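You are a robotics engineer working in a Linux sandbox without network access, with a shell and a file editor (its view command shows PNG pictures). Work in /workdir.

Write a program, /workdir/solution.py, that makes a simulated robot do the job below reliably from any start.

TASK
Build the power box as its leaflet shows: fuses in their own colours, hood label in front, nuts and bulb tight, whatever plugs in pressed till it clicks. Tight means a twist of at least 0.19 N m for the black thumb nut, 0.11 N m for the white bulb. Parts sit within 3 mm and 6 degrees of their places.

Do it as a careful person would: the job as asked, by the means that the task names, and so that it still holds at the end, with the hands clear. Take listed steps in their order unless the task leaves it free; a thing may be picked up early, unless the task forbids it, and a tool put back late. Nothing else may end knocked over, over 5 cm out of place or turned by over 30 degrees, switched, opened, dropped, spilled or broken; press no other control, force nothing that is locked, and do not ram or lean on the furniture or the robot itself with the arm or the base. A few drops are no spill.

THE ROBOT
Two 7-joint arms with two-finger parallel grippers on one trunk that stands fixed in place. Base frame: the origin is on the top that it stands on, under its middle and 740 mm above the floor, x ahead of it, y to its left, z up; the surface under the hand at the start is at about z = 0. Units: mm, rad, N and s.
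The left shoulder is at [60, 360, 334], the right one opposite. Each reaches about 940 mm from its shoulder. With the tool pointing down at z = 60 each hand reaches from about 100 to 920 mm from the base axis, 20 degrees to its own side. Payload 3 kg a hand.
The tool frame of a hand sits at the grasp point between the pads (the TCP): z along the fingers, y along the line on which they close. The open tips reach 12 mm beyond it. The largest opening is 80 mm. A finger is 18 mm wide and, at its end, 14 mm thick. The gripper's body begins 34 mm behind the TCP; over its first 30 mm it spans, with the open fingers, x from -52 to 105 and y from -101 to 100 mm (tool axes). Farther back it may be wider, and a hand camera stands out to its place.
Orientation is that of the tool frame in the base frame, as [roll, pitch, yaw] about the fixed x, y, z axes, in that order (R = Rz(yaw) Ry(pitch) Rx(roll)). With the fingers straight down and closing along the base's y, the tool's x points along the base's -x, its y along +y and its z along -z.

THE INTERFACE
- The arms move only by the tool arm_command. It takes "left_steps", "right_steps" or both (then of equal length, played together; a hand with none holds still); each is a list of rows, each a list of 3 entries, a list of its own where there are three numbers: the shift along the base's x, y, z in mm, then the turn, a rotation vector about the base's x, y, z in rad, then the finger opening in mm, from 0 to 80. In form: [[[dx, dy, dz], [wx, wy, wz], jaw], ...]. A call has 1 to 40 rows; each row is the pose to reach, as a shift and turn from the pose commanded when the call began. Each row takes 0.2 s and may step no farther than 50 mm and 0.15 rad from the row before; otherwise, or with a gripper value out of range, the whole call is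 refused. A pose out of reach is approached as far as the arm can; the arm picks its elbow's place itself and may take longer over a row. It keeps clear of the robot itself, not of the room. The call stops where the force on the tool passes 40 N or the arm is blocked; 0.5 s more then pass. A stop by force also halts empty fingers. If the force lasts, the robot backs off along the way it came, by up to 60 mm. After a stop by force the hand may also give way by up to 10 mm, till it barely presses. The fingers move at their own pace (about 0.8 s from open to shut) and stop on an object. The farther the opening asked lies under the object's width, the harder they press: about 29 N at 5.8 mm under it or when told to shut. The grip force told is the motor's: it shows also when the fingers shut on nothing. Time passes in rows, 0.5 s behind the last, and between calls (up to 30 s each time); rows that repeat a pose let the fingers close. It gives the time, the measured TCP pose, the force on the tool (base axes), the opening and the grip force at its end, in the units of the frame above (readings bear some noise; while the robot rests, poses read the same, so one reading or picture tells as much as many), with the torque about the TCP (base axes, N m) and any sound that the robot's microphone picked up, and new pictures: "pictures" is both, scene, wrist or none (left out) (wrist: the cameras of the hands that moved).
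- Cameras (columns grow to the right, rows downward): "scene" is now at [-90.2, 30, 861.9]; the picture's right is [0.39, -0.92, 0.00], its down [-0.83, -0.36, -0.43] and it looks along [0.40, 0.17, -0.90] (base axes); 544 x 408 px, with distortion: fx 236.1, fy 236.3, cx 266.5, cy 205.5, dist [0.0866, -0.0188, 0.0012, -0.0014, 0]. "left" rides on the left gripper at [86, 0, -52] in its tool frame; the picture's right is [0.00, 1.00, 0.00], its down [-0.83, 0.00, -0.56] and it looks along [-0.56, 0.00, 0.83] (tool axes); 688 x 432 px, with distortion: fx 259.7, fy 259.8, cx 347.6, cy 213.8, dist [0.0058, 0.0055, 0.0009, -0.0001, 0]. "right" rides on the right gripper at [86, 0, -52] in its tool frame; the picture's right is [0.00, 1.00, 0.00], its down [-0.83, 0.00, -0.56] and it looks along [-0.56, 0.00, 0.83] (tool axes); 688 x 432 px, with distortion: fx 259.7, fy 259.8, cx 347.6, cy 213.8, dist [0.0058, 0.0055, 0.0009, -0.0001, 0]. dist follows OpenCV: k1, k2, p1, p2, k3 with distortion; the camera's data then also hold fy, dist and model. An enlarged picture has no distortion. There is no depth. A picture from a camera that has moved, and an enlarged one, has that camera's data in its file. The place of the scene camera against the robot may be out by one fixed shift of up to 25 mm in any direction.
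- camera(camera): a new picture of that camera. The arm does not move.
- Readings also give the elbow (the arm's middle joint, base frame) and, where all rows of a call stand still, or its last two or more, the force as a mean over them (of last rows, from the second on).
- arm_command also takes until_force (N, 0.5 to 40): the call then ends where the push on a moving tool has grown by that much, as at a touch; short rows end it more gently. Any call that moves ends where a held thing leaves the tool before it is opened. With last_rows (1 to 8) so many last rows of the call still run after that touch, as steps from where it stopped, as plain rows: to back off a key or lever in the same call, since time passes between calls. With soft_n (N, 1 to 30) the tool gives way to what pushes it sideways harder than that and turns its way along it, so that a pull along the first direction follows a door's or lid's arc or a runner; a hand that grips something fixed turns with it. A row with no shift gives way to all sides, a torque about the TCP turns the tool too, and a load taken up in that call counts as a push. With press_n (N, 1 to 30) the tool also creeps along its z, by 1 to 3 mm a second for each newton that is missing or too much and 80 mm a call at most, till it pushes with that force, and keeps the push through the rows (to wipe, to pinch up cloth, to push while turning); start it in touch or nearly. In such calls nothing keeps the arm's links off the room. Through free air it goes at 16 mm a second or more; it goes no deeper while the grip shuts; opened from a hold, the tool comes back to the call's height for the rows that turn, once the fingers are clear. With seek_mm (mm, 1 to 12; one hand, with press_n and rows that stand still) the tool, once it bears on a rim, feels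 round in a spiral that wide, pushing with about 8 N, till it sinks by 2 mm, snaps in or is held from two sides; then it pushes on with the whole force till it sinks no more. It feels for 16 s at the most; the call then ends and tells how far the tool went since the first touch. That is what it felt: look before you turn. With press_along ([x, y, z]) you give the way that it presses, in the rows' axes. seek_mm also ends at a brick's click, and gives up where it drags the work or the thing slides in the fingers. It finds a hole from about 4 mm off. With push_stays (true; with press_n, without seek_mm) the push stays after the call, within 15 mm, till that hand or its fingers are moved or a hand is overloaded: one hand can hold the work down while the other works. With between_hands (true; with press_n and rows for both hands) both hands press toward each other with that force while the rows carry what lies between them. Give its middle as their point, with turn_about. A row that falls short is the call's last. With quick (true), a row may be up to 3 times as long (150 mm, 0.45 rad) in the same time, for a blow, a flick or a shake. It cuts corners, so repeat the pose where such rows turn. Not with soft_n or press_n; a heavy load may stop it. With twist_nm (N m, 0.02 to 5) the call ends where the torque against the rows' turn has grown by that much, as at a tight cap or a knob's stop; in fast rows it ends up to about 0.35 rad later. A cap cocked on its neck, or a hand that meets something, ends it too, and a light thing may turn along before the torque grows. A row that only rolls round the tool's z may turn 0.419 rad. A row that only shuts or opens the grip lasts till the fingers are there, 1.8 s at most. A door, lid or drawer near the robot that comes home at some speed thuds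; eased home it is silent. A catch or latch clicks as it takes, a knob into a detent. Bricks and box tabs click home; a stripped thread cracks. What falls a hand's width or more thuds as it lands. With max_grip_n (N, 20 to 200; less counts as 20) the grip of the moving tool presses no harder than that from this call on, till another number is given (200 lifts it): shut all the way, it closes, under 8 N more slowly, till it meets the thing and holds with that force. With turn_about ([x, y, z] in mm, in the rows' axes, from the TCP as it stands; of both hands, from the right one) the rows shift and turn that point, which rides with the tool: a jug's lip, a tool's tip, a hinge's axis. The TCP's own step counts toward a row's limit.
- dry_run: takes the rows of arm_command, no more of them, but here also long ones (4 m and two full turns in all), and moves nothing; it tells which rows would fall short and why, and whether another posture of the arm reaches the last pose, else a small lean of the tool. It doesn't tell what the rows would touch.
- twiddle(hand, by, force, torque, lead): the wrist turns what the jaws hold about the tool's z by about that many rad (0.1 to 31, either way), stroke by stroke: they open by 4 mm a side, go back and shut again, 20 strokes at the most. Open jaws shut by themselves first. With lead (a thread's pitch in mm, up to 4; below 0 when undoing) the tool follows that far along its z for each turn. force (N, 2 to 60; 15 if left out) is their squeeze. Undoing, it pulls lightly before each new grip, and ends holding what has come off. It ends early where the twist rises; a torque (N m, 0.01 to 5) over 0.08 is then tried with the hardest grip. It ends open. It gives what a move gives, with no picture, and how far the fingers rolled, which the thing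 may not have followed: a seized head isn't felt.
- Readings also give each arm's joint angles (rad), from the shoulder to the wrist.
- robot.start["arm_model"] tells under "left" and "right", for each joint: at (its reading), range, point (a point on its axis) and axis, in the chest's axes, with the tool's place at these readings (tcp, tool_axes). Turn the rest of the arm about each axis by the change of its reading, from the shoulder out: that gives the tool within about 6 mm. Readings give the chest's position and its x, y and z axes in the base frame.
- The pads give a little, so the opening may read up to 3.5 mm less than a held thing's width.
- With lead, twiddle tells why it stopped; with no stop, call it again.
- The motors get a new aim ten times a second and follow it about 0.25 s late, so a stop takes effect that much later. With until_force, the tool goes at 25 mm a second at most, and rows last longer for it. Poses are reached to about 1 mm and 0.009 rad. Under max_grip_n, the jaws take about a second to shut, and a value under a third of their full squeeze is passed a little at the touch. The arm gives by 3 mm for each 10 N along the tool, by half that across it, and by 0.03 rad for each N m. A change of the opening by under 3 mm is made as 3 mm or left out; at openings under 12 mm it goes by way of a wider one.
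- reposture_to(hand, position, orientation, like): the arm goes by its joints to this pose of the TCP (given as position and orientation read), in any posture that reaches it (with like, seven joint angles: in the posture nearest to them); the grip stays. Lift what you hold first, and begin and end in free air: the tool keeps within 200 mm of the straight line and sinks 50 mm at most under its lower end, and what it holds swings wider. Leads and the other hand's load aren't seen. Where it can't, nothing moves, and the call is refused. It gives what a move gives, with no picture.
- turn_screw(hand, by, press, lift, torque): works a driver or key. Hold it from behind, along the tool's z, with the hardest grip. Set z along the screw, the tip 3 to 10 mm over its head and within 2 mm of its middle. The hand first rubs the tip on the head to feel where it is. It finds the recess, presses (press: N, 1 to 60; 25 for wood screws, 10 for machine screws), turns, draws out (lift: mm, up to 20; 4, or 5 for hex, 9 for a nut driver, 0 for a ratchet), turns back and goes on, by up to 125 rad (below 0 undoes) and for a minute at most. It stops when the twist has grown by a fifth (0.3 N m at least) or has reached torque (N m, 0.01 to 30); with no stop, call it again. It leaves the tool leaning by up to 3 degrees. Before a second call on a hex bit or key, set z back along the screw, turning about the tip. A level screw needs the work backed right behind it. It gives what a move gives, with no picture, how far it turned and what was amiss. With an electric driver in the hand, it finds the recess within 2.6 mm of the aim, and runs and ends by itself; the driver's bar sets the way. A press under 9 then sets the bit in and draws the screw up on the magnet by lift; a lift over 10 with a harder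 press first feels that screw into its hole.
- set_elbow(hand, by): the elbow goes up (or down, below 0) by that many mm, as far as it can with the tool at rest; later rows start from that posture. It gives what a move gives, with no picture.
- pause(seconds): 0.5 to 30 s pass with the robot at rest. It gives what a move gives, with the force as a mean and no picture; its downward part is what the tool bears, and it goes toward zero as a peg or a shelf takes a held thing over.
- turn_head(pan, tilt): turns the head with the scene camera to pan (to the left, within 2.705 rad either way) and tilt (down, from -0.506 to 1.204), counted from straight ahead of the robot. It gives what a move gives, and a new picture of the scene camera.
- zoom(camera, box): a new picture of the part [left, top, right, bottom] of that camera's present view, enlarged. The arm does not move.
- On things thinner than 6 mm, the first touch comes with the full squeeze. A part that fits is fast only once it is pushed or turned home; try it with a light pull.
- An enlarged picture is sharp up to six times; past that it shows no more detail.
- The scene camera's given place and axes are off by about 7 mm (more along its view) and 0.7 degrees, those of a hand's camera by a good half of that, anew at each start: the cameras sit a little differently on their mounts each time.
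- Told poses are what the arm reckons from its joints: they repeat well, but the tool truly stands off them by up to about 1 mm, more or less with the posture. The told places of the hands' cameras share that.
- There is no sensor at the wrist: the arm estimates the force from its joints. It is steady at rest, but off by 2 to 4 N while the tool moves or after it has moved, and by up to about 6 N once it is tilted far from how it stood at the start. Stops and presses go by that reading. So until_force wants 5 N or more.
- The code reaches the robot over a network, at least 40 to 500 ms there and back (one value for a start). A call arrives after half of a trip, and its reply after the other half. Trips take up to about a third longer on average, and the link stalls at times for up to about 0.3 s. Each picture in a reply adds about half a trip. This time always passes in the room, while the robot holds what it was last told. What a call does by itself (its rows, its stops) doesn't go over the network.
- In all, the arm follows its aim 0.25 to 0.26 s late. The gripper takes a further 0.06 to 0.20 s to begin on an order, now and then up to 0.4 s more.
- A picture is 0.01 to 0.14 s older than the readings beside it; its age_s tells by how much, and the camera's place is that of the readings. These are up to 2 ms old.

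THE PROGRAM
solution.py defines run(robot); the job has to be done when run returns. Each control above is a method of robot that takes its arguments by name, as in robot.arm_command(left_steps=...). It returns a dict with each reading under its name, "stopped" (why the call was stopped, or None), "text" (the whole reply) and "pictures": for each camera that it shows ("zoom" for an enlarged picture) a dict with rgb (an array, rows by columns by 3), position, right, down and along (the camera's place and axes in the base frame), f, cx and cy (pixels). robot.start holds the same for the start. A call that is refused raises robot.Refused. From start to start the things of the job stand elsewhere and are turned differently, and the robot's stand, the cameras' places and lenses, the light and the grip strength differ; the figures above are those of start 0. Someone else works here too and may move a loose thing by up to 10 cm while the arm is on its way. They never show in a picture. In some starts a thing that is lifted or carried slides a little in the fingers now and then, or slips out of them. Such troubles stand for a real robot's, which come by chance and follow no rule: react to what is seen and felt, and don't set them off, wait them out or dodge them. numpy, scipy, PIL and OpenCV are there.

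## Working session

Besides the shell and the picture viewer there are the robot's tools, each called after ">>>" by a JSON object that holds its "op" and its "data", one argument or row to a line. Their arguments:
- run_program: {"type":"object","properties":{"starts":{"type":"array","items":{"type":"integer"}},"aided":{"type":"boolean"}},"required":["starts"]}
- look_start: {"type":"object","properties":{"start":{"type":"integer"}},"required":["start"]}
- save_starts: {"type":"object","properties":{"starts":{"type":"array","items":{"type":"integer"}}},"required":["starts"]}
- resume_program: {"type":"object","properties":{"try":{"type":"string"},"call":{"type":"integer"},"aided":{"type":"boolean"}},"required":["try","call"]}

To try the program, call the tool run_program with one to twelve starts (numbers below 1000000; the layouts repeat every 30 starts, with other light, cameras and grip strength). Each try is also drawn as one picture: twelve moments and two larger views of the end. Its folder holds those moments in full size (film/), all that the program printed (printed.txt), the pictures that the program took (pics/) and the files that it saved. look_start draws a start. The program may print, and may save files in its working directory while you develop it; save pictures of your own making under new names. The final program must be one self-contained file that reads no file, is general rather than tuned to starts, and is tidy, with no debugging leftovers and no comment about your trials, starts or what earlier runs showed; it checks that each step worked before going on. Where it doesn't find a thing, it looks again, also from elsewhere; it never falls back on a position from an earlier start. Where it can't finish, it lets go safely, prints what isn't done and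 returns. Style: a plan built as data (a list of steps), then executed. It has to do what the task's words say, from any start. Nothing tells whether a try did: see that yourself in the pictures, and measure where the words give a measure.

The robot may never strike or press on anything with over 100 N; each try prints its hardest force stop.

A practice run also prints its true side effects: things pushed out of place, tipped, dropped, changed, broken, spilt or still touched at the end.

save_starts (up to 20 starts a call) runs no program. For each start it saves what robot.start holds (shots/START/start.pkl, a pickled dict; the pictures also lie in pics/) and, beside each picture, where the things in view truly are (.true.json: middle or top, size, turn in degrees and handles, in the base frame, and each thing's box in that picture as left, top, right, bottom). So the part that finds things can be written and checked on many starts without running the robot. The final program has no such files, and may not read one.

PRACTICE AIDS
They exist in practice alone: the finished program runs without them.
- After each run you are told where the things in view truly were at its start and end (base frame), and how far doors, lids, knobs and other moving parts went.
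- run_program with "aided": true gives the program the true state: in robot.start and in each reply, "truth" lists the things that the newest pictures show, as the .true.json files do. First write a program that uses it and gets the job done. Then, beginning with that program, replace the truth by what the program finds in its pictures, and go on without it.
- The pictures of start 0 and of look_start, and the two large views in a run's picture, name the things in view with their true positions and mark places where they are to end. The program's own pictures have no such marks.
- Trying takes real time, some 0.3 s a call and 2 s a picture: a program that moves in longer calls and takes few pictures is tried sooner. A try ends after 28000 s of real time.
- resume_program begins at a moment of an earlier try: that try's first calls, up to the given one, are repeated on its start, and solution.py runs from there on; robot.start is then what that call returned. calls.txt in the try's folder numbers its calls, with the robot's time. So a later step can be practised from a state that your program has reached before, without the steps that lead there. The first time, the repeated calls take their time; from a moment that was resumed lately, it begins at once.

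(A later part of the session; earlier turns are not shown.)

```bash
cd /workdir; ls runs/068_start321 | head; wc -l runs/068_start321/calls.txt runs/068_start322/calls.txt; ls runs/068_start321/pics | wc -l; cat src/90_job.py
```

```text
calls.txt
film
film.png
pics
printed.txt
solution.py
 1650 runs/068_start321/calls.txt
 1110 runs/068_start322/calls.txt
 2760 total
1102


# ---------------------------------------------------------------------------
# Handling parts
# ---------------------------------------------------------------------------

TIPS = 11.3
DETOUR = 2.5
REST_AREAS = [(430, 0), (400, 200), (400, -200), (280, 0), (480, 400), (480, -400)]
MEETINGS = [(x, y, z) for x in (400, 490) for y in (0, 130, -130) for z in (190, 280)]
APART = 150
TUG = 10


def touching(point, yaw, pitch):
    """The tool pose in which the shut fingers, at a lean, come down on a point."""
    R = about(Z, yaw) @ about(Y, 180 + pitch)
    return Frame(point - R @ (-7 * np.sign(R[2, 0]) * bool(pitch), 0, TIPS), R)


class Handler(Lookout):
    """A lookout that takes things up, puts them down and pushes on them."""

    def reach_for(self, thing, way):
        """Brings the open fingers around a thing, steering by the camera."""
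        arm, kind, hold = way.arm, thing.kind, thing.frame.inv @ way.tool
        self.go(way, HOVER)
        views = [] if thing.carrier else [self.examine(arm, thing)]
        if views and not self.room(arm, thing).fits_hand(*stacked([thing.frame @ hold]), way.jaw, 1, 0)[0]:
            raise arm.failure(way.tool, f"there is too little room at the {kind.name}")
        for height, shift in ((HOVER, 2), (22, 1))[len(views):]:
            arm.move(Frame([*(thing.frame @ hold).p[:2], arm.tool.p[2]], (thing.frame @ hold).R))
            arm.move((thing.frame @ hold).raised(height))
            views.append(arm.look(thing.corners))
            cov = doubt((shift, shift, min(shift, thing.height_doubt)), (0.5, 0.5, 1), pivot=thing.middle - thing.frame.p)
            if kind.subtle:
                self.tell_from_twin(thing, views[-1])
            if not self.refit(thing, views, cov):
                thing.lose(thing.frame)
                raise arm.failure(way.tool, f"the {kind.name} doesn't show as it should")
        arm.close_in((thing.frame @ hold).raised(22), thing.frame @ hold)

    def take(self, thing, way):
        arm, holder = way.arm, next((other for other in self.things if other.kind is RACK and other.bears(thing)), None)
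        self.reach_for(thing, way)
        hold = arm.tool
        if not arm.grasp(thing):
            thing.lose(thing.frame)
            raise arm.failure(way.tool, f"the fingers didn't get hold of the {thing.kind.name}")
        if holder and self.comes_along(arm, holder):
            arm.move(hold)
            self.release(arm)
            arm.failures.append(hold)
            raise Jam(f"the {thing.kind.name} is stuck in the {holder.kind.name}")
        arm.move(hold.raised(HOVER))
        self.check_hold(arm, 0.5)

    def comes_along(self, arm, holder):
        """Lifts the load a little and looks whether its holder has risen with it."""
        arm.move(arm.tool.raised(TUG))
        pairs, pivot = [(holder.kind.shape, arm.look(arm.load.corners, 60))], arm.load.frame.p - holder.frame.p
        stayed, rose = (fit_edges(pairs, holder.frame.raised(rise), doubt(1, (tilt, tilt, 1), pivot=pivot), self.screens(holder))
                        for rise, tilt in ((0, 0.3), (TUG, 2)))
        return rose.support > max(0.45, stayed.support + 0.1)

    def check_hold(self, arm, shift=0.12):
        """Sees how the load sits in the fingers, in which it may have slid."""
        thing, R, pivot = arm.load, arm.tool.R, arm.tool.p - arm.load.frame.p
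        spreads = (shift, 2 * shift), ((0.8, 0.4, 0.8), (1, 2, 1)), ((3, 0.6, 4), (2, 9, 2))
        return self.refit(thing, [arm.look(thing.corners)], *(doubt(*spread, R, pivot) for spread in spreads))

    def release(self, arm, carrier=None):
        """Opens the fingers and lifts them clear."""
        arm.load.put(arm.load.frame, carrier)
        arm.let_loose()
        arm.move(arm.tool.raised(HOVER - 10))

    def way_to_leave(self, arm, frame, rise=HOVER):
        """The easiest way to bring the load to a pose as it is held now."""
        return easiest(Stop(arm.holds, frame, {arm: self.room(arm)}, rise).all_ways())

    def approaches(self, arm, tools, jaw):
        """For each tool pose that an arm can come at along its axis, by its index: the ways to it and to a little short of it."""
        near, far = (self.ways(arm, [tool @ behind(mm) for tool in tools], 0, jaw) for mm in (0, APART))
        return {i: (near[i], far[i]) for i in near if i in far and np.abs(near[i].q - far[i].q).max() < 0.9}

    def meeting(self, giver, holds, jaws):
        """Where two hands can have these holds in the air: the giver's way there, and the taker's to a little short of it."""
        a, b = (hold.R[:, 2] for hold in holds)
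        across, ahead = unit(a - b), unit(np.cross(a - b, holds[0].R[:, 0] / 100 - a - b))
        R = about(Z, 180 * (giver.side == "left")) @ [ahead, across, np.cross(ahead, across)]
        frames = [Frame(place, about(Y, -lean) @ about(X, roll) @ R) @ Frame(-holds[0].p)
                  for place in MEETINGS for lean in range(-30, 91, 30) for roll in (0, 20, -20)]
        give, take = (self.approaches(arm, [frame @ hold for frame in frames], jaw)
                      for arm, hold, jaw in zip((giver, self.other(giver)), holds, jaws))
        good = sorted(give.keys() & take.keys(), key=lambda i: sum(way.cost for way in give[i] + take[i]) + frames[i].p[2] / 100)
        return good and (give[good[0]][0], take[good[0]][1])

    def hand_over(self, give, start):
        """Passes the load to the other hand, given the ways to their meeting."""
        giver, taker, thing = give.arm, start.arm, give.arm.load
        hold = (give.tool @ thing.local).inv @ start.tool @ behind(-APART)
        self.go(give)
        if not self.check_hold(giver) or not hands_clear((giver.tool, thing.frame @ hold), (giver.opening + JAW_ROOM - 1, start.jaw - 1)):
            raise taker.failure(start.tool, f"the {thing.kind.name} had shifted in the fingers")
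        self.travel(start)
        try:
            taker.move(thing.frame @ hold @ behind(30))
            view = taker.look(thing.corners)
            view.screens += [*giver.fingers(), (PALM, giver.tool)]
            self.refit(thing, [view], doubt(1.2, 0.7))
            taker.close_in(thing.frame @ hold @ behind(30), thing.frame @ hold)
            if not taker.grasp(thing):
                raise taker.failure(taker.tool, f"the other hand didn't get hold of the {thing.kind.name}")
            giver.let_loose()
        finally:
            empty = taker if giver.load else giver
            empty.move(empty.tool @ behind(APART))
        self.check_hold(taker, 0.5)

    def pass_on(self, arm, goal):
        """Gives a load that can't go to the goal's stops to the other hand, or else puts it aside; returns the cost of the way in."""
        holds, end = arm.holds, goal(1)
        for _, i, j, leave in itertools.islice(exchanges(holds, np.zeros(1), end, self.other(arm)), 6):
            ways = self.meeting(arm, (holds.frame(i), end.holds.frame(j)), (holds.jaw[i], end.holds.jaw[j]))
            if ways:
                self.hand_over(*ways)
                return leave.cost
        self.put_aside(arm, goal)
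        return 0

    def rests(self, thing):
        """Poses in which a thing could be put down on free parts of the table, each with a price."""
        kind, relief, spots = thing.kind, self.relief(thing), self.spots(70 + thing.kind.radius / 2, 25)
        upright = [np.eye(3)]
        lying = [R for k, R in enumerate(kind.lying) if k == 0 or abs(R[2] @ thing.frame.R[2]) > 0.95 > -R[2, 2]]
        for stances, level, price in ((upright[kind.shaky:] + lying, 0, 0), (upright, 3, 20), ([thing.frame.R], 7, 30)):
            turns = [about(Z, yaw) @ R for R in stances for yaw in range(0, 360, 30) if R[2, 2] != 1 or yaw < 360 / kind.symmetry]
            for middle, R in itertools.product(REST_AREAS, turns):
                skins = kind.resting(0, 0, R)(kind.skin[::3]) + np.c_[spots, np.zeros(len(spots))][:, None]
                free = np.array([~relief.heights(skins, margin).any(1) for margin in (16, 40, 62, 110)])
                merit = np.where(free[0], free.sum(0) - np.linalg.norm(spots - middle, axis=1) / 70, -np.inf)
                if np.isfinite(merit.max()):
                    yield kind.resting(*spots[merit.argmax()], R, level), price

    def set_down(self, way):
        """Puts the load on the table, where the way ends."""
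        arm, thing = way.arm, way.arm.load
        rest = way.tool @ thing.local
        self.go(way, HOVER)
        sure = self.check_hold(arm)
        goal = rest @ thing.local.inv if sure and thing.kind.alike(way.tool @ thing.local, rest, 5, 5) else way.tool
        arm.feel(goal.raised(-3 - thing.kind.lowest(rest)), 3)
        if arm.tool.p[2] > goal.p[2] + 6:
            self.fixtures.append(Kind("obstacle", [block(*thing.middle[:2], 70, 70, 0, arm.tool.p[2] - goal.p[2], None)], None))
            arm.move(goal.raised(HOVER))
            raise Setback(f"something is in the way of the {thing.kind.name}")
        self.release(arm)
        thing.put(thing.kind.resting(*thing.middle[:2], rest.R))
        if not self.refit(thing, [arm.look(thing.corners, 20)], doubt((3, 3, 0.15), (0.15, 0.15, 3))):
            thing.lose(thing.frame)

    def put_aside(self, arm, goal=None):
        """Puts the load on the table, if possible so that it can be carried on to the goal's stops from there."""
        thing, rooms, best = arm.load, self.rooms(arm.load), (np.inf, None)
        for count, (rest, price) in enumerate(self.rests(thing)):
            way = price < best[0] and self.way_to_leave(arm, rest)
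            if way and way.cost + price < best[0]:
                onward = best_transfer(stops(thing.kind, rest, rooms), goal, best[0] - way.cost).cost if goal and not price else 0
                best = min(best, (way.cost + price + min(onward, 15), way), key=lambda option: option[0])
            if best[0] < 4 + count / 3:
                break
        if best[1] is None:
            raise Setback(f"there is no place to put the {thing.kind.name} down")
        self.set_down(best[1])

    def shift(self, thing, transfer, goal=None):
        """Carries a thing to another place on the table."""
        arm, rest = transfer.take.arm, transfer.leave.tool @ transfer.take.tool.inv @ thing.frame
        self.take(thing, transfer.take)
        way = self.way_to_leave(arm, rest)
        self.set_down(way) if way else self.put_aside(arm, goal)

    def detour(self, thing, start, goal, bound):
        """The first half of the cheapest way to the goal by a place on the table, at the cost of the whole.

        A place well toward the table's middle, where both hands can get at the thing, will do without a known way on."""
        rooms, best = self.rooms(thing), Transfer()
        for count, rest in enumerate(rest for rest, price in self.rests(thing) if not price):
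            between, limit = stops(thing.kind, rest, rooms), min(bound, best.cost) - DETOUR
            first = best_transfer(start, between, limit)
            if first.take:
                gain = np.linalg.norm(thing.middle[:2] - REST_AREAS[0]) - np.linalg.norm(rest.p[:2] - REST_AREAS[0])
                cost = first.cost + min(best_transfer(between, goal, limit - first.cost).cost, 40 if gain > 120 else np.inf) + DETOUR
                best = cheapest(best, Transfer(cost, first.take, first.leave))
            if min(bound, best.cost) < 8 + count / 2:
                break
        return best

    def way_to_touch(self, thing):
        """The easiest way to come down on the middle of a thing's top, or on the side of it that is toward the hand."""
        skin = thing.frame(thing.kind.skin) - thing.top
        crown, tools, prices = skin[skin[:, 2] > skin[:, 2].max() - 3] * (1, 1, 0), [], []
        for yaw, pitch, share in itertools.product(range(0, 360, 15), (0, 20, -20, 40, -40, 55, -55), (0, 0.8)):
            tool = touching(thing.top, yaw, pitch)
            tools.append(tool.shifted(share * crown[(crown @ tool.R[:, 2]).argmin()]))
            prices.append(abs(pitch) / 10 + 4 * share)
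        return easiest([way for arm in self.arms for way in self.ways(arm, tools, prices, 0, thing, HOVER).values()])

    def touch(self, thing):
        """Brings the shut fingers down on top of a thing; returns their arm."""
        way = self.way_to_touch(thing)
        if way is None:
            self.clear_around(thing)
            thing.lose(thing.frame)
            raise Setback(f"the {thing.kind.name} is out of reach")
        arm, planned = way.arm, thing.top
        self.go(way, HOVER)
        if not thing.carrier:
            self.examine(arm, thing)
        self.refit(thing, [arm.look(thing.corners)], doubt(1.5, 1))
        goal = way.tool.shifted(thing.top - planned)
        arm.move(goal.raised(12))
        arm.feel(goal.raised(-6), 3)
        return arm

    def free(self, thing):
        """Slides a thing that the fingers can't get around to where there is more room."""
        arm, rooms = self.touch(thing), self.rooms(thing)
        room, skin, shares = rooms[arm], thing.frame(thing.kind.skin), np.linspace(0.15, 1, 7)[:, None]
        shifts = [length * about(Z, bearing)[:, 0] for length in (30, 55) for bearing in range(0, 360, 30)]
        shifts = [shift for shift in shifts if room.over(skin + (shares * shift)[:, None], 1.5, -3).all()
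                  and np.isfinite(room.crowding(arm.tool.p + shares * shift, np.tile(arm.tool.R, (7, 1, 1)), 0)).all()]
        if shifts:
            shifts.sort(key=lambda shift: np.linalg.norm((thing.middle + shift)[:2] - REST_AREAS[0]))
            shift = min(shifts, key=lambda shift: crampedness(thing.kind, thing.frame.shifted(shift), rooms))
            arm.press(6, rows=2)
            arm.press(6, shift[:2], rows=14)
            thing.put(thing.frame.shifted(shift))
        else:
            arm.failures += [arm.tool] * 2
        arm.move(arm.tool.raised(HOVER))
        self.examine(arm, thing)
        if not shifts:
            self.clear_around(thing)

    def clear_around(self, thing):
        """Takes away a loose part that keeps the hands from a thing, if there is one."""
        cramped = crampedness(thing.kind, thing.frame, self.rooms(thing))
        for other in self.apart_from(thing):
            if (other.kind.grips and not other.carrier and other.is_near(thing, 60)
                    and crampedness(thing.kind, thing.frame, self.rooms(thing, other)) + 3 < cramped):
                rooms, reach = self.rooms(other), thing.kind.radius + other.kind.radius + 30
                rests = [rest for rest, price in self.rests(other) if not price and np.linalg.norm(rest.p - thing.middle) > reach]
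                start = stops(other.kind, other.frame, rooms)
                for rest in sorted(rests, key=lambda rest: np.linalg.norm(rest.p - other.frame.p))[:20]:
                    transfer = best_transfer(start, stops(other.kind, rest, rooms), 15)
< truncated lines 269-273 >
...----------------------------------------------------------
# The job
# ---------------------------------------------------------------------------

@dataclass(frozen=True)
class Step:
    """One part goes into its seat in the host's frame; `mouth` mm above the seat it meets the rim.

    It may have to click home, or be screwed down a thread of some `pitch` with the pads `squeeze` mm under its width.
    One that `covers` its host hides it from the camera on the way."""
    name: str
    part: Kind
    host: Kind
    seat: Frame
    mouth: float
    clicks: bool = False
    pitch: float = 0
    squeeze: float = 0
    covers: bool = False

    @property
    def rise(self):
        """How far above its seat the part is clear of the host."""
        return max(HOVER, self.host.shape.corners[:, 2].max() + 15 - self.seat.p[2])


PLAN = [
    *(Step(f"cell {k + 1} into its well", CELL, CHASSIS, flat(x, y, 14), 18) for k, (x, y) in enumerate(WELLS)),
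    Step("red fuse into the red holder", RED_FUSE, CHASSIS, flat(78, -42, 18), 12, clicks=True),
    Step("blue fuse into the blue holder", BLUE_FUSE, CHASSIS, flat(78, 42, 18), 12, clicks=True),
    Step("relay into its socket", RELAY, CHASSIS, flat(78, 0, 18), 12, clicks=True),
    Step("charger board into its slot", BOARD, CHASSIS, flat(119.1, 0, 14), 16, clicks=True),
    Step("contact plate over the studs", PLATE, CHASSIS, flat(-40, 0, 82), 18.5),
    *(Step(f"thumb nut {k + 1} onto its stud", NUT, CHASSIS, flat(x, 0, 88), 12.5, pitch=1, squeeze=10)
      for k, x in enumerate(STUDS)),
    Step("hood on, label in front", HOOD, CHASSIS, flat(0, 0, 14), 8, clicks=True, covers=True),
    Step("plug into MAIN", PLUG, HOOD, flat(92, 0, 107), 14.5, clicks=True),
    Step("bulb into LAMP", BULB, HOOD, flat(-92, 0, 108), 16.5, pitch=3, squeeze=4.5)]

PUSHES = (16, 24, 30, 30)
TIGHT = 0.22  # N m: more than either thread needs, as the wrist's reading is noisy
MOVES_PER_STEP = 40


class Builder(Handler):
    """Carries out steps, each move chosen from how things stand; `expected` is what the next way in should cost."""

    def __init__(self, robot):
        super().__init__(robot)
        self.built, self.clicked, self.expected = [], [], 0

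    def seat(self, step):
        return self.first(step.host).frame @ step.seat

    def goal(self, step, thing):
        return stops(step.part, self.seat(step), self.rooms(thing), step.rise)

    def sits(self, step, thing, proud=0):
        """Whether a thing is in the step's seat, or at most `proud` mm straight above it; it may seem to be a little under it."""
        seat = self.seat(step)
        return step.part.alike(seat.raised(np.clip((thing.frame.p - seat.p)[2], -2, proud)), thing.frame, 2.8, 6)

    def carry_out(self, step):
        """Works at a step until it is done; tells whether it is."""
        moves = 0
        while moves < MOVES_PER_STEP:
            try:
                if self.advance(step):
                    return True
                moves += 1
            except Setback as setback:
                print(f"{step.name}: {setback}")
                moves += setback.toll
        return False

    def advance(self, step):
        """Makes the next move toward a step; tells whether that has finished it."""
        if not self.things:
            self.survey()
        host = self.first(step.host)
        spare = [thing for thing in self.things if thing.kind is step.part and thing not in self.built]
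        for thing in self.things:
            if thing.lost and (thing in (host, *spare) or not thing.searches):
                self.find_again(step, thing)
        thing = next((thing for thing in spare if thing.carrier), None)
        if thing is None:
            self.fetch(step, list(filter(host.is_under, spare)) or spare)
        elif thing.carrier is host:
            self.finish(step, thing)
        else:
            self.deliver(step, thing)
        return thing in self.built

    def find_again(self, step, thing):
        """Looks for a lost thing; a part that was lost over its seat may have dropped into it."""
        host, seat, is_part = self.first(step.host), self.seat(step), thing.kind is step.part
        arm = is_part and np.linalg.norm((thing.middle - seat.p)[:2]) < 40 and self.overlook(seat.p[:2], seat.p[2] + 230, [])
        if arm and not self.is_vacant(arm, step):
            thing.put(self.seat(step).raised(step.mouth / 4))
            with suppress(Setback):
                self.examine(arm, thing)
        if thing.lost:
            self.relocate(thing)
        if is_part and self.sits(step, thing, step.mouth - 2):
            thing.put(thing.frame, host)

    def is_vacant(self, arm, step):
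        """Looks whether those edges of the host show that a part in the step's seat would hide."""
        host, view = self.first(step.host), arm.look(self.seat(step)(step.part.shape.corners), 50)
        self.refit(host, [view], doubt((3, 3, 1), (0.3, 0.3, 1.4)))
        bare, covered = (fit_edges([(host.kind.shape, view)], host.frame, doubt(0.2, 0.05), self.screens(host) + part)
                         for part in ([], [(step.part.shape, self.seat(step))]))
        return bare.support * bare.shown - covered.support * covered.shown > 0.55 * max(bare.shown - covered.shown, 3)

    def fetch(self, step, spare):
        """Takes up the handiest spare part; one that can't go straight to its seat is put down where it can."""
        options, bound = [], np.inf
        for thing in sorted(spare, key=lambda thing: np.linalg.norm(thing.middle - self.seat(step).p)):
            ends = stops(step.part, thing.frame, self.rooms(thing)), self.goal(step, thing)
            options.append((best_transfer(*ends, bound), thing, ends))
            bound = min(bound, options[-1][0].cost)
            if bound < 3:
                break
        direct, thing, ends = min(options, key=lambda option: option[0].cost)
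        around = self.detour(thing, *ends, direct.cost) if direct.cost > 10 else Transfer()
        across = best_exchange(ends[0](1), ends[1](1)) if min(direct.cost, around.cost) > 16 else Transfer()
        plan, self.expected = cheapest(direct, around, across), 10
        nudge = plan.take and plan.take.cost > 10 and self.way_to_touch(thing)
        if plan.take is None or nudge and nudge.cost + 10 < plan.take.cost:
            self.free(thing)
        elif plan is around:
            self.shift(thing, plan, ends[1])
        elif plan is across:
            self.take(thing, plan.take)
            self.expected = self.pass_on(plan.take.arm, ends[1])
        else:
            self.expected = plan.leave.cost
            if step.covers and not self.first(step.host).is_under(thing):
                self.go(plan.leave, HOVER)
                self.check_host(plan.leave.arm, self.first(step.host))
            self.take(thing, plan.take)

    def check_host(self, arm, host):
        spreads = ((2, 2, 1), (0.3, 0.3, 0.7)), ((12, 12, 1.5), (0.3, 0.3, 5))
        if not self.refit(host, [arm.look(host.corners)], *(doubt(*spread) for spread in spreads)):
            host.lose(host.frame)
            raise arm.failure(arm.tool, f"the {host.kind.name} isn't where it was")

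    def deliver(self, step, thing):
        """Brings the part in the hand into its seat, and presses it home unless it is to be screwed."""
        arm, host = thing.carrier, self.first(step.host)
        way = self.way_to_leave(arm, self.seat(step), step.rise)
        if way is None or way.cost > self.expected + 15:
            self.expected = self.pass_on(arm, self.goal(step, thing))
            return
        seat = host.frame.inv @ way.tool @ thing.local
        self.go(way, step.rise)
        if not self.check_hold(arm):
            self.put_aside(arm, self.goal(step, thing))
            raise Setback(f"the {step.part.name} had shifted in the fingers")
        if not step.covers:
            self.check_host(arm, host)
        tool = host.frame @ seat @ thing.local.inv
        if not (tool.is_near(way.tool, 15, 6) and self.room(arm).fits_hand(*stacked([tool]), way.jaw, 1, 0)[0]):
            raise Setback("the way in isn't as planned")
        arm.clicked = False
        if not self.enter(step, arm, host, seat):
            arm.failures.append(way.tool)
            self.put_aside(arm, self.goal(step, thing))
            if step.part.subtle and not thing.lost:
                thing.put(step.part.twin_of(thing.frame))
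            raise Setback(f"the {step.part.name} didn't go in")
        if not step.pitch:
            self.push_home(step, arm, thing, host.frame @ seat @ thing.local.inv)
        self.release(arm, host)
        self.inspect(step, arm, thing)

    def enter(self, step, arm, host, seat):
        """Lowers the load past the rim of its seat, feeling for the way in if need be; tells whether it is in."""
        def above(height):
            return (host.frame @ seat).raised(height) @ arm.load.local.inv

        def is_under(height):
            return arm.tool.p[2] < above(height).p[2]

        arm.move(above(step.rise))
        for seek in (0, 3, 5):
            if arm.feel(above(step.mouth + 3), 10, 8) and not is_under(step.mouth + 5):
                break
            if not step.covers:
                place = host.frame @ seat
                self.refit(host, [arm.look(place(step.part.shape.corners))],
                           doubt((1, 1, 0.5), (0.2, 0.2, 0.3), pivot=place.p - host.frame.p))
            arm.settle(above(step.mouth + 2.5))
            arm.feel(above(-2))
            if seek and not is_under(step.mouth - 2):
                arm.press(10, seek_mm=seek)
            if is_under(step.mouth - 2):
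                return True
            arm.move(arm.tool.raised(5))
            self.check_hold(arm)
        return False

    def push_home(self, step, arm, thing, over):
        """Pushes down, harder and harder until the click if there is one, keeping the tool over a pose."""
        for force in PUSHES if step.clicks else (8,):
            if not arm.clicked and (step.clicks or arm.tool.p[2] > over.p[2] + 2.5):
                arm.press(force, np.clip(over.p - arm.tool.p, -1, 1)[:2])
        if arm.clicked:
            self.clicked.append(thing)

    def inspect(self, step, arm, thing):
        """Looks whether a part that the fingers have just left is in its seat, or at least on the way in."""
        host = self.first(step.host)
        if thing in self.clicked:
            return thing.put(step.part.nearest(self.seat(step), thing.frame), host)
        if not step.covers:
            self.refit(host, [arm.look(host.corners)], doubt((1.5, 1.5, 0.5), (0.2, 0.2, 0.6)))
        if not self.refit(thing, [arm.look(thing.corners)], doubt(0.7, 0.7), doubt(2.5, 3)):
            thing.lose(thing.frame)
        elif not self.sits(step, thing, step.mouth - 2):
            thing.put(thing.frame)

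    def finish(self, step, thing):
        """Screws a part down or pushes it home where that is still to do, and makes sure that it sits."""
        tight = step.pitch and self.screw(step, thing)
        if tight and not thing.lost:
            thing.put(self.seat(step).raised((thing.frame.p - self.seat(step).p)[2]), self.first(step.host))
        if not step.pitch and thing not in self.clicked and (step.clicks or not self.sits(step, thing)):
            arm = self.touch(thing)
            arm.clicked = False
            self.push_home(step, arm, thing, arm.tool.raised(-step.mouth))
            arm.move(arm.tool.raised(HOVER))
            self.inspect(step, arm, thing)
        if thing.lost or not self.sits(step, thing):
            if not step.pitch:
                thing.local, thing.carrier = thing.frame, None
            raise Setback(f"the {step.part.name} doesn't sit as it should")
        if step.pitch and not tight:
            raise Setback(f"the {step.part.name} didn't get tight")
        thing.put(step.part.nearest(self.seat(step), thing.frame), thing.carrier)
        self.built.append(thing)

    def screw(self, step, thing):
        """Turns a part down its thread from straight above, stroke by stroke; tells whether it got tight."""
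        seat, rooms = self.seat(step), self.rooms(thing)
        ways = Stop(step.part.holds[0], Frame((*thing.middle[:2], seat.p[2] + 3), seat.R), rooms).all_ways()
        cost, stroke, way = min((sweep(way, rooms[way.arm]) for way in ways), key=lambda option: option[0], default=(np.inf, 0, None))
        if not np.isfinite(cost):
            raise Setback(f"there is no room to turn the {step.part.name}")
        self.reach_for(thing, way)
        arm, grip, start = way.arm, way.jaw - JAW_ROOM - step.squeeze, way.arm.tool
        idle, tight, failures = [], False, len(arm.failures)
        for _ in range(int(2 * np.pi * ((thing.frame.p - seat.p)[2] / step.pitch + 4) / stroke)):
            idle.append(arm.twist)
            resisted = arm.roll(stroke, grip, twist_nm=TIGHT + 0.03) or arm.twist - np.mean(idle) > TIGHT - 0.05
            arm.roll_back(start, way.jaw)
            if resisted:
                twists = sorted((arm.roll(0.1, grip), arm.twist)[1] for _ in range(6))
                arm.roll_back(start, way.jaw)
                tight = np.mean(twists[3:]) - np.mean([*idle, arm.twist]) > TIGHT
            if tight or len(arm.failures) > failures:
                break
        arm.move(arm.tool.raised(HOVER))
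        if tight:
            thing.put(thing.frame.raised((seat.p - thing.frame.p)[2]), thing.carrier)
        self.inspect(step, arm, thing)
        return tight

    def let_go(self):
        """Leaves both hands empty and clear of everything."""
        for arm, _ in itertools.product(self.arms, range(3)):
            try:
                if arm.load:
                    self.put_aside(arm)
            except Setback as setback:
                print(f"letting go: {setback}")
        for arm in self.arms:
            if not arm.parked and not arm.load:
                arm.glide(arm.tool.raised(HOVER))


def sweep(way, room):
    """The cost and the angle of the best clockwise stroke from a way's pose, and that way."""
    chain, angles = way.arm.chain, np.radians(np.arange(15, 166, 15))
    q = way.q + np.outer(angles, np.eye(7)[6]) * (chain.forward(way.q[None])[3][0, 6] @ way.tool.R[:, 2])
    tools = [way.tool @ Frame(R=turn(angle * Z)) for angle in angles]
    costs = room.crowding(*stacked(tools), way.jaw) + [way.arm.reluctance(tool) for tool in tools]
    costs = np.maximum.accumulate(np.where(chain.margin(q) > 0.08, costs + chain.strain(q)[0], np.inf)) + 8 / angles
    return way.effort + costs[2:].min(), angles[2:][costs[2:].argmin()], way


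def run(robot):
    builder, todo = Builder(robot), list(PLAN)
    try:
        while todo and builder.carry_out(todo[0]):
            print(f"done: {todo.pop(0).name}")
    finally:
        builder.let_go()
        for step in todo:
            print(f"NOT DONE: {step.name}")
```

View /workdir/runs/068_start321/film.png

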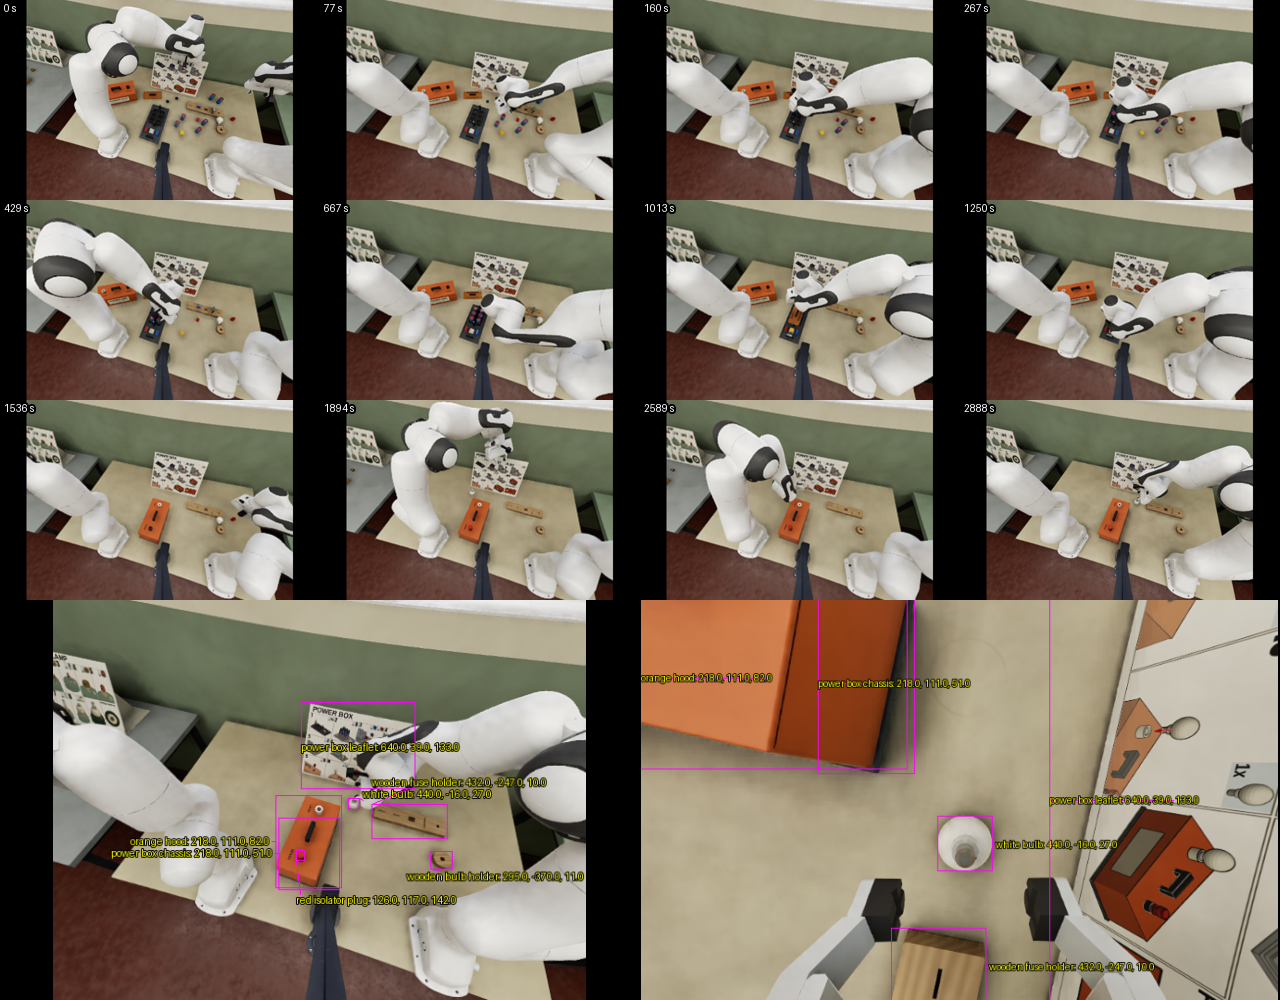

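View /workdir/runs/068_start322/film.png

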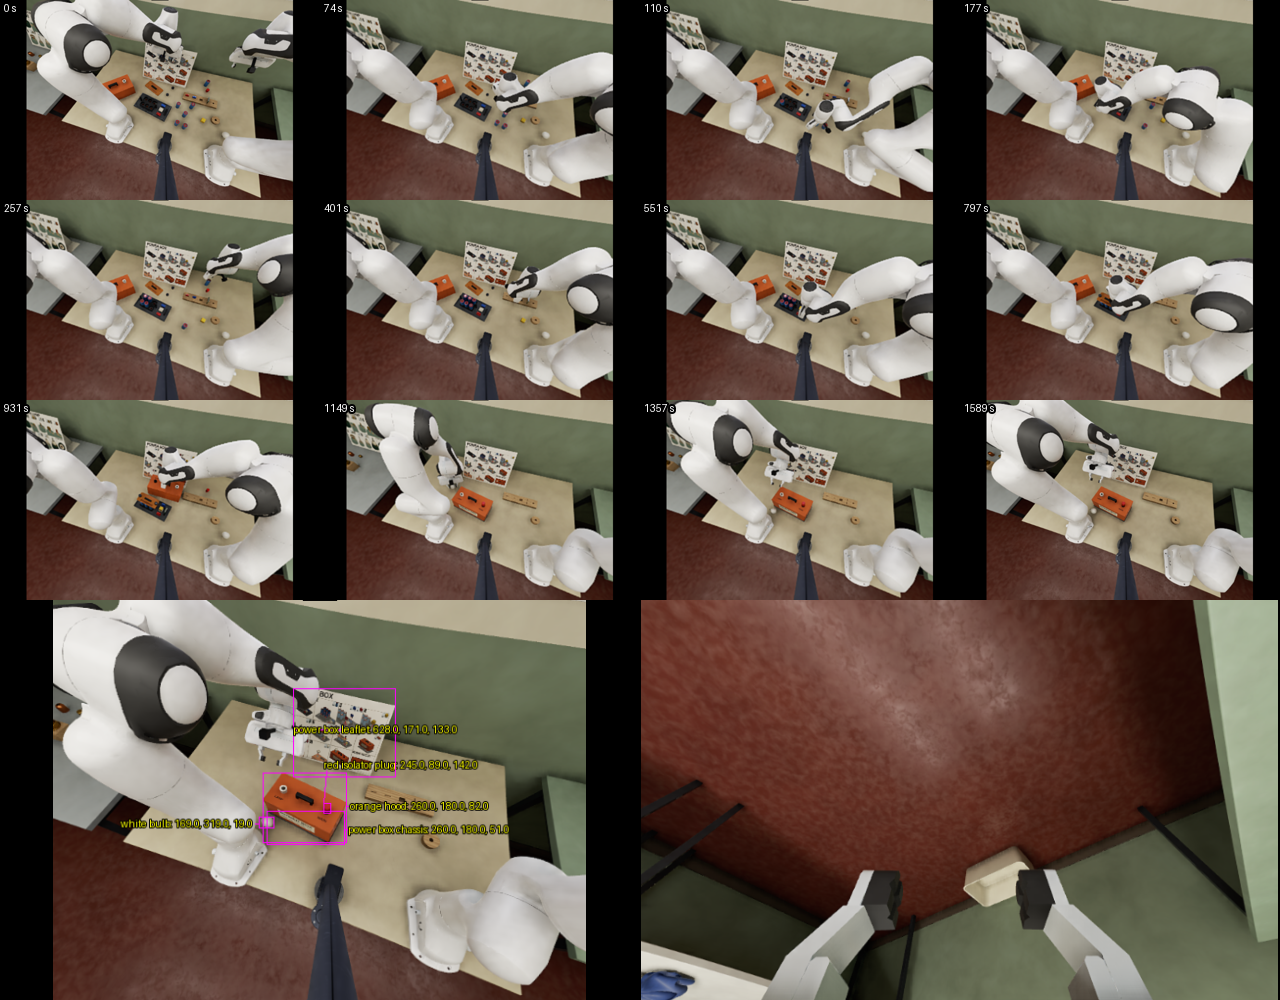

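```bash
cd /workdir; head -c 600 runs/068_start322/calls.txt; echo; awk '$0 ~ /./' runs/068_start322/calls.txt | sed -n '640,790p' | cut -c1-110 | awk 'NR%1==0' | grep -v zoom | head -120
```

```text
1 1.2 s arm_command
2 2.5 s arm_command
3 4.6 s reposture_to
4 5.4 s arm_command
5 6.2 s arm_command
6 6.4 s zoom
7 6.6 s zoom
8 8.1 s arm_command
9 8.2 s zoom
10 8.8 s zoom
11 9.0 s zoom
12 9.2 s zoom
13 9.4 s zoom
14 9.6 s zoom
15 9.8 s zoom
16 10.1 s zoom
17 10.3 s zoom
18 10.5 s zoom
19 13.2 s reposture_to
20 14.1 s arm_command
21 14.9 s arm_command
22 15.0 s zoom
23 15.2 s zoom
24 16.8 s arm_command
25 16.9 s zoom
26 17.4 s zoom
27 17.6 s zoom
28 17.8 s zoom
29 18.1 s zoom
30 18.3 s zoom
31 18.5 s zoom
32 18.7 s zoom
33 18.9 s zoom
34 19.1 s zoom
35 52.6 s reposture_to
36 56.2 s reposture
640 900.0 s arm_command
642 901.5 s arm_command
643 904.5 s reposture_to
644 907.5 s reposture_to
645 908.4 s arm_command
646 911.4 s reposture_to
647 913.6 s reposture_to
648 916.4 s reposture_to
649 918.6 s reposture_to
650 920.4 s arm_command
651 921.2 s arm_command
653 926.3 s reposture_to
654 927.1 s arm_command
657 929.5 s arm_command
658 930.3 s arm_command
660 931.5 s arm_command
661 932.3 s arm_command
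662 933.9 s arm_command
663 934.7 s arm_command
664 935.5 s arm_command
665 936.5 s arm_command
666 937.6 s arm_command
668 939.9 s arm_command
669 944.3 s reposture_to
670 945.2 s arm_command
672 946.5 s arm_command
673 950.7 s arm_command
674 952.2 s arm_command
675 953.4 s arm_command
676 955.0 s arm_command
677 956.6 s arm_command
678 958.1 s arm_command
679 958.9 s arm_command
680 959.8 s arm_command
681 963.4 s reposture_to
682 965.2 s arm_command
683 966.2 s arm_command
684 967.1 s arm_command
686 968.8 s arm_command
687 969.7 s arm_command
689 970.8 s arm_command
690 971.6 s arm_command
691 973.2 s arm_command
692 974.0 s arm_command
693 974.8 s arm_command
694 975.9 s arm_command
695 976.9 s arm_command
697 979.6 s reposture_to
698 980.5 s arm_command
701 982.0 s arm_command
702 984.0 s arm_command
704 985.1 s arm_command
705 986.0 s arm_command
706 987.2 s arm_command
707 988.3 s arm_command
708 989.9 s arm_command
709 991.5 s arm_command
710 993.2 s arm_command
711 994.8 s arm_command
712 996.4 s arm_command
713 997.2 s arm_command
714 998.0 s arm_command
717 1000.9 s reposture_to
718 1002.1 s arm_command
719 1002.9 s arm_command
721 1004.2 s arm_command
722 1006.0 s arm_command
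723 1007.2 s arm_command
724 1008.8 s arm_command
725 1010.5 s arm_command
726 1011.5 s arm_command
727 1012.3 s arm_command
728 1016.4 s reposture_to
729 1019.0 s reposture_to
730 1022.2 s reposture_to
731 1025.2 s reposture_to
732 1026.8 s arm_command
733 1027.9 s arm_command
734 1031.1 s reposture_to
735 1034.0 s reposture_to
736 1036.4 s reposture_to
737 1038.0 s reposture_to
738 1040.0 s arm_command
739 1042.0 s arm_command
740 1043.0 s arm_command
742 1044.7 s arm_command
743 1045.5 s arm_command
745 1047.3 s arm_command
746 1048.3 s arm_command
747 1049.2 s arm_command
748 1050.7 s arm_command
749 1051.7 s arm_command
751 1055.7 s reposture_to
752 1056.5 s arm_command
755 1058.1 s arm_command
756 1060.0 s arm_command
758 1061.1 s arm_command
759 1061.9 s arm_command
760 1063.1 s arm_command
761 1064.2 s arm_command
762 1065.0 s arm_command
764 1066.2 s arm_command
766 1067.3 s arm_command
767 1068.1 s arm_command
768 1069.3 s arm_command
769 1070.3 s arm_command
770 1076.0 s arm_command
771 1077.0 s arm_command
772 1077.8 s arm_command
775 1080.1 s reposture_to
776 1081.0 s arm_command
780 1084.1 s reposture_to
781 1084.9 s arm_command
786 1090.8 s reposture_to
787 1093.9 s reposture_to
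788 1094.8 s arm_command
789 1098.3 s reposture_to
790 1102.0 s reposture_to
```

```bash
cd /workdir; grep -n "BULB" -A8 src/40_parts.py | head -60; cat src/85_lookout.py
```

```text
217:BULB = Kind("bulb", [
218-    lathe(0, 0, [(6, 0), (6, 14)], "mirror"), lathe(0, 0, [(9, 14), (11, 24)], "white"), lathe(0, 0, GLOBE, "white")],
219-    "white", ROUND, (Grip(0, 45, 46, (43.5,), (2,), (0, -25, 25, -50, 50)),), (about(X, 68),), 6, True)
220-RACK = Kind("rack", [
221-    block(0, 0, 280, 70, 0, 20, "wood", 3), slot(10, 0, 24, 20, 20), circle(110, 0, 5.1, 20),
222-    *(slot(x, 0, 26, 2.7, 20) for x in (-110, -50)), slot(60, 0, 2.7, 49.5, 20)], "wood")
223-STAND = Kind("bulb stand", [lathe(0, 0, [(30, 0), (30, 22)], "wood"), circle(0, 0, 7, 22)], "wood", ROUND)
224-LEAFLET = Kind("leaflet", [
225-    Solid([slab((0.571 * z, 190 - 0.11 * z), (-211, 211), z) for z in np.linspace(0, 266, 12)], "card", edges=False),


# ---------------------------------------------------------------------------
# Keeping track of things
# ---------------------------------------------------------------------------

LARGE_THINGS = [HOOD, CHASSIS, LEAFLET]
SMALL_THINGS = [PLATE, RACK, *[CELL] * len(WELLS), BULB, STAND, RELAY, BOARD, PLUG, RED_FUSE, BLUE_FUSE, NUT, NUT]
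LIKELY = 0.33

# Where to look when a thing isn't near its last place: the point on the table and the camera's height.
OUTLOOKS = [((420, 290), 590), ((420, -290), 590), ((170, 0), 400), ((400, 620), 400), ((400, -620), 400), ((560, 0), 400)]


class Lookout(Bench):
    """A bench that finds its things in the hand cameras' pictures."""

    def __init__(self, robot):
        super().__init__(robot)
        self.outline, self.table_colours = None, {}

    def spots(self, margin, spacing=6):
        """Places on the table, at least `margin` from its edges."""
        grid = np.mgrid[-60:900:spacing, -1000:1000:spacing].reshape(2, -1).T
        return grid[within(self.outline, grid, margin)]

    def survey(self):
        """Looks over the whole table with both cameras and finds everything on it."""
        for arm in self.arms:
            arm.glide(arm.tool.shifted((-20, 0, 400 - arm.tool.p[2])))
        tints = [self.first_look(arm, np.array([*point, height])) for arm, (point, height) in zip(self.arms, OUTLOOKS)]
        self.outline = table_outline(tints)
        self.fixtures, self.things = [MOUNTS, surroundings(self.outline)], []
        for kind in LARGE_THINGS + SMALL_THINGS:
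            search = Search(kind, tints, [(t.kind.shape, t.frame) for t in self.things if not t.lost])
            find = search.near(self.spots(60 if kind in LARGE_THINGS else 15))
            self.things.append(Thing(kind, find.frame, lost=find.likeness < LIKELY))
            for t in tints:
                t.explain([(kind.solids, find.frame)] if find.likeness > LIKELY else [])
                if kind is LARGE_THINGS[-1]:
                    t.confine(self.outline)
        self.things = [t for t in self.things if t.kind.grips or t.kind in LARGE_THINGS or not t.lost]
        for arm in self.arms:
            arm.choose_parking(self.first(CHASSIS).corners)

    def first_look(self, arm, eye):
        """Finds how an arm's camera sits, and takes its view of the table."""
        for shift in (0, 40, -40):
            tool = arm.facing(eye + shift * X, eye * (1, 1, 0), 0)
            for way in self.ways(arm, [tool], 0, 80).values():
                self.travel(way)
            if arm.calibrate():
                break
        view = arm.panorama(3)
        self.table_colours[arm] = table_colour(view)
        return self.tints(arm, view, None)

    def tints(self, arm, view, sought):
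        """The colours in a view that the known things don't account for, apart from the one that is sought."""
        tints = Tints(view, self.table_colours[arm])
        if sought and not sought.lost:
            tints.reserve(sought.corners)
        tints.explain([(MOUNTS.solids + COLUMNS, Frame())])
        if sought:
            tints.explain([(thing.kind.solids, thing.frame) for thing in self.apart_from(sought)])
            tints.confine(self.outline)
        return tints

    def apart_from(self, thing):
        """The things whose places are known, but for this one and what is built into it."""
        return [other for other in self.things if thing not in (other, other.carrier) and not other.lost]

    def screens(self, thing):
        """The things that may hide part of this one."""
        return [(t.kind.shape, t.frame) for t in self.things if t.is_near(thing, 150) and not t.lost]

    def fit(self, thing, views, cov):
        return fit_edges([(thing.kind.shape, view) for view in views], thing.frame, cov, self.screens(thing))

    def refit(self, thing, views, *covs):
        """Corrects a thing's pose, with the first doubt that lets it fit about as well as any; tells whether it does."""
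        fits = [self.fit(thing, views, cov) for cov in covs]
        fit = next(fit for fit in fits if fit.support > max(other.support for other in fits) - 0.06)
        if fit.support > 0.4:
            thing.put(fit.frame, thing.carrier)
        return fit.support > 0.4

    def is_credible(self, thing, find, caution=0):
        """Whether a find looks enough like the thing, the more so the odder its pose, and doesn't float."""
        skin, oddness = find.frame(thing.kind.skin), max(0, -0.08 - find.bonus)
        floats = (skin[:, 2] - self.relief(thing).heights(skin, 9)).min() > 12
        return find.likeness > LIKELY + caution + oddness and find.support > 0.25 and find.match > 0.05 and not floats

    def check_neighbours(self, arm, thing, view):
        """Corrects the poses of the things around one; any that is gone is lost, with all that stood in it."""
        for other in self.things:
            cov = doubt((3, 3, 1), (0.3, 0.3, 1 + 60 / other.kind.radius))
            if not other.is_near(thing, 30) or other.carrier or other.lost or other.kind is LEAFLET or self.refit(other, [view], cov):
                continue
            fit = self.fit(other, [arm.look(other.corners)], cov)
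            if fit.support < 0.15 and fit.shown > 40:
                for gone in [other, *filter(other.bears, self.things)]:
                    gone.lose(gone.frame)
                raise Setback(f"the {other.kind.name} isn't where it was")

    def examine(self, arm, thing):
        """Makes sure from near by that a thing lies as was thought, and corrects its pose and its neighbours'."""
        kind, view = thing.kind, arm.look(thing.corners, 50)
        self.check_neighbours(arm, thing, view)
        spots = np.mgrid[-30:31:5, -30:31:5].reshape(2, -1).T + thing.middle[:2]
        search = Search(kind, [self.tints(arm, view, thing), *thing.sightings], self.screens(thing))
        cov = doubt((3, 3, thing.height_doubt), (1, 1, 1 + 60 / kind.radius), pivot=thing.middle - thing.frame.p)
        thought = search.settled(thing.frame)
        bonus = 0.02 + usualness(kind, kind.resting(0, 0, thought.R)) - usualness(kind, thought)
        find = search.near(spots, [(thought, cov, bonus)], 1)
        if kind.subtle and kind.alike(thing.frame, kind.twin_of(find.frame), 12, 15):
            find.frame = kind.twin_of(find.frame)
        as_thought = kind.alike(thing.frame, find.frame, 12, 15)
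        if kind.radius > 60:
            found = as_thought and find.support > 0.55 - 0.1 * len(thing.ghosts)
        else:
            found = self.is_credible(thing, find, 0.1) or as_thought and find.likeness > (0.1 if find.support > 0.5 else LIKELY)
        if not found:
            thing.ghosts.append(thing.frame)
            thing.lose(thing.frame)
            raise arm.failure(arm.tool, f"the {kind.name} isn't where it was")
        thing.put(kind.nearest(find.frame, thing.frame))
        if not as_thought:
            thing.sightings = search.tints[:2]
            raise Setback(f"the {kind.name} lies otherwise than was thought")
        return view

    def tell_from_twin(self, thing, view):
        """Looks from very near whether a thing is the other way round than was thought."""
        thought = self.fit(thing, [view], doubt(1, 1))
        twin = fit_edges([(thing.kind.shape, view)], thing.kind.twin_of(thought.frame), doubt(0.4, 0.4), self.screens(thing))
        if twin.support > thought.support + 0.04:
            thing.put(thing.kind.twin_of(thing.frame))
            raise Setback(f"the {thing.kind.name} is turned otherwise than was thought")

    def overlook(self, point, height, tried):
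        """Takes a camera to a new place over a point of the table; returns its arm."""
        target, ways = np.array([*point, 0]), []
        eyes = [target + (dx, dy, height) for dx, dy in itertools.product((0, -130, 130), repeat=2)]
        prices = [np.linalg.norm((eye - target)[:2]) / 100 + 5 * any(np.linalg.norm(eye - other) < 100 for other in tried) for eye in eyes]
        for arm in [arm for arm in self.arms if arm.load] or self.arms:
            tools = [arm.facing(eye, target, bearing) for eye in eyes for bearing in range(0, 360, 45)]
            ways += self.ways(arm, tools, np.repeat(prices, 8) + 2 * arm.parked, arm.jaw).values()
        way = easiest(ways)
        if way:
            self.go(way)
            tried.append(way.tool(way.arm.camera.p))
        return way and way.arm

    def relocate(self, thing):
        """Looks for a lost thing, first around its last place and then all over the table."""
        kind, last, tried = thing.kind, thing.middle[:2], []
        spots = self.spots(15)
        near = spots[np.linalg.norm(spots - last, axis=1) < 200]
        outlooks = sorted(OUTLOOKS, key=lambda outlook: np.linalg.norm(outlook[0] - last) - outlook[1])
        for (point, height), region in [*[((last, 260 + kind.radius), near)] * 2, *((outlook, spots) for outlook in outlooks)]:
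            arm = len(region) and self.overlook(point, height, tried)
            if not arm:
                continue
            tints = self.tints(arm, arm.panorama(2 if height < 500 else 3), thing)
            tints.explain([(kind.solids, ghost) for ghost in thing.ghosts[:-1]])
            others = [(MOUNTS.shape, Frame()), *((other.kind.shape, other.frame) for other in self.apart_from(thing))]
            find = Search(kind, [tints], others).near(region)
            if self.is_credible(thing, find):
                thing.put(find.frame)
                return self.check_neighbours(arm, thing, tints.view)
        thing.ghosts, thing.searches = [], thing.searches + 1
        raise Setback(f"the {kind.name} is nowhere to be seen")
```

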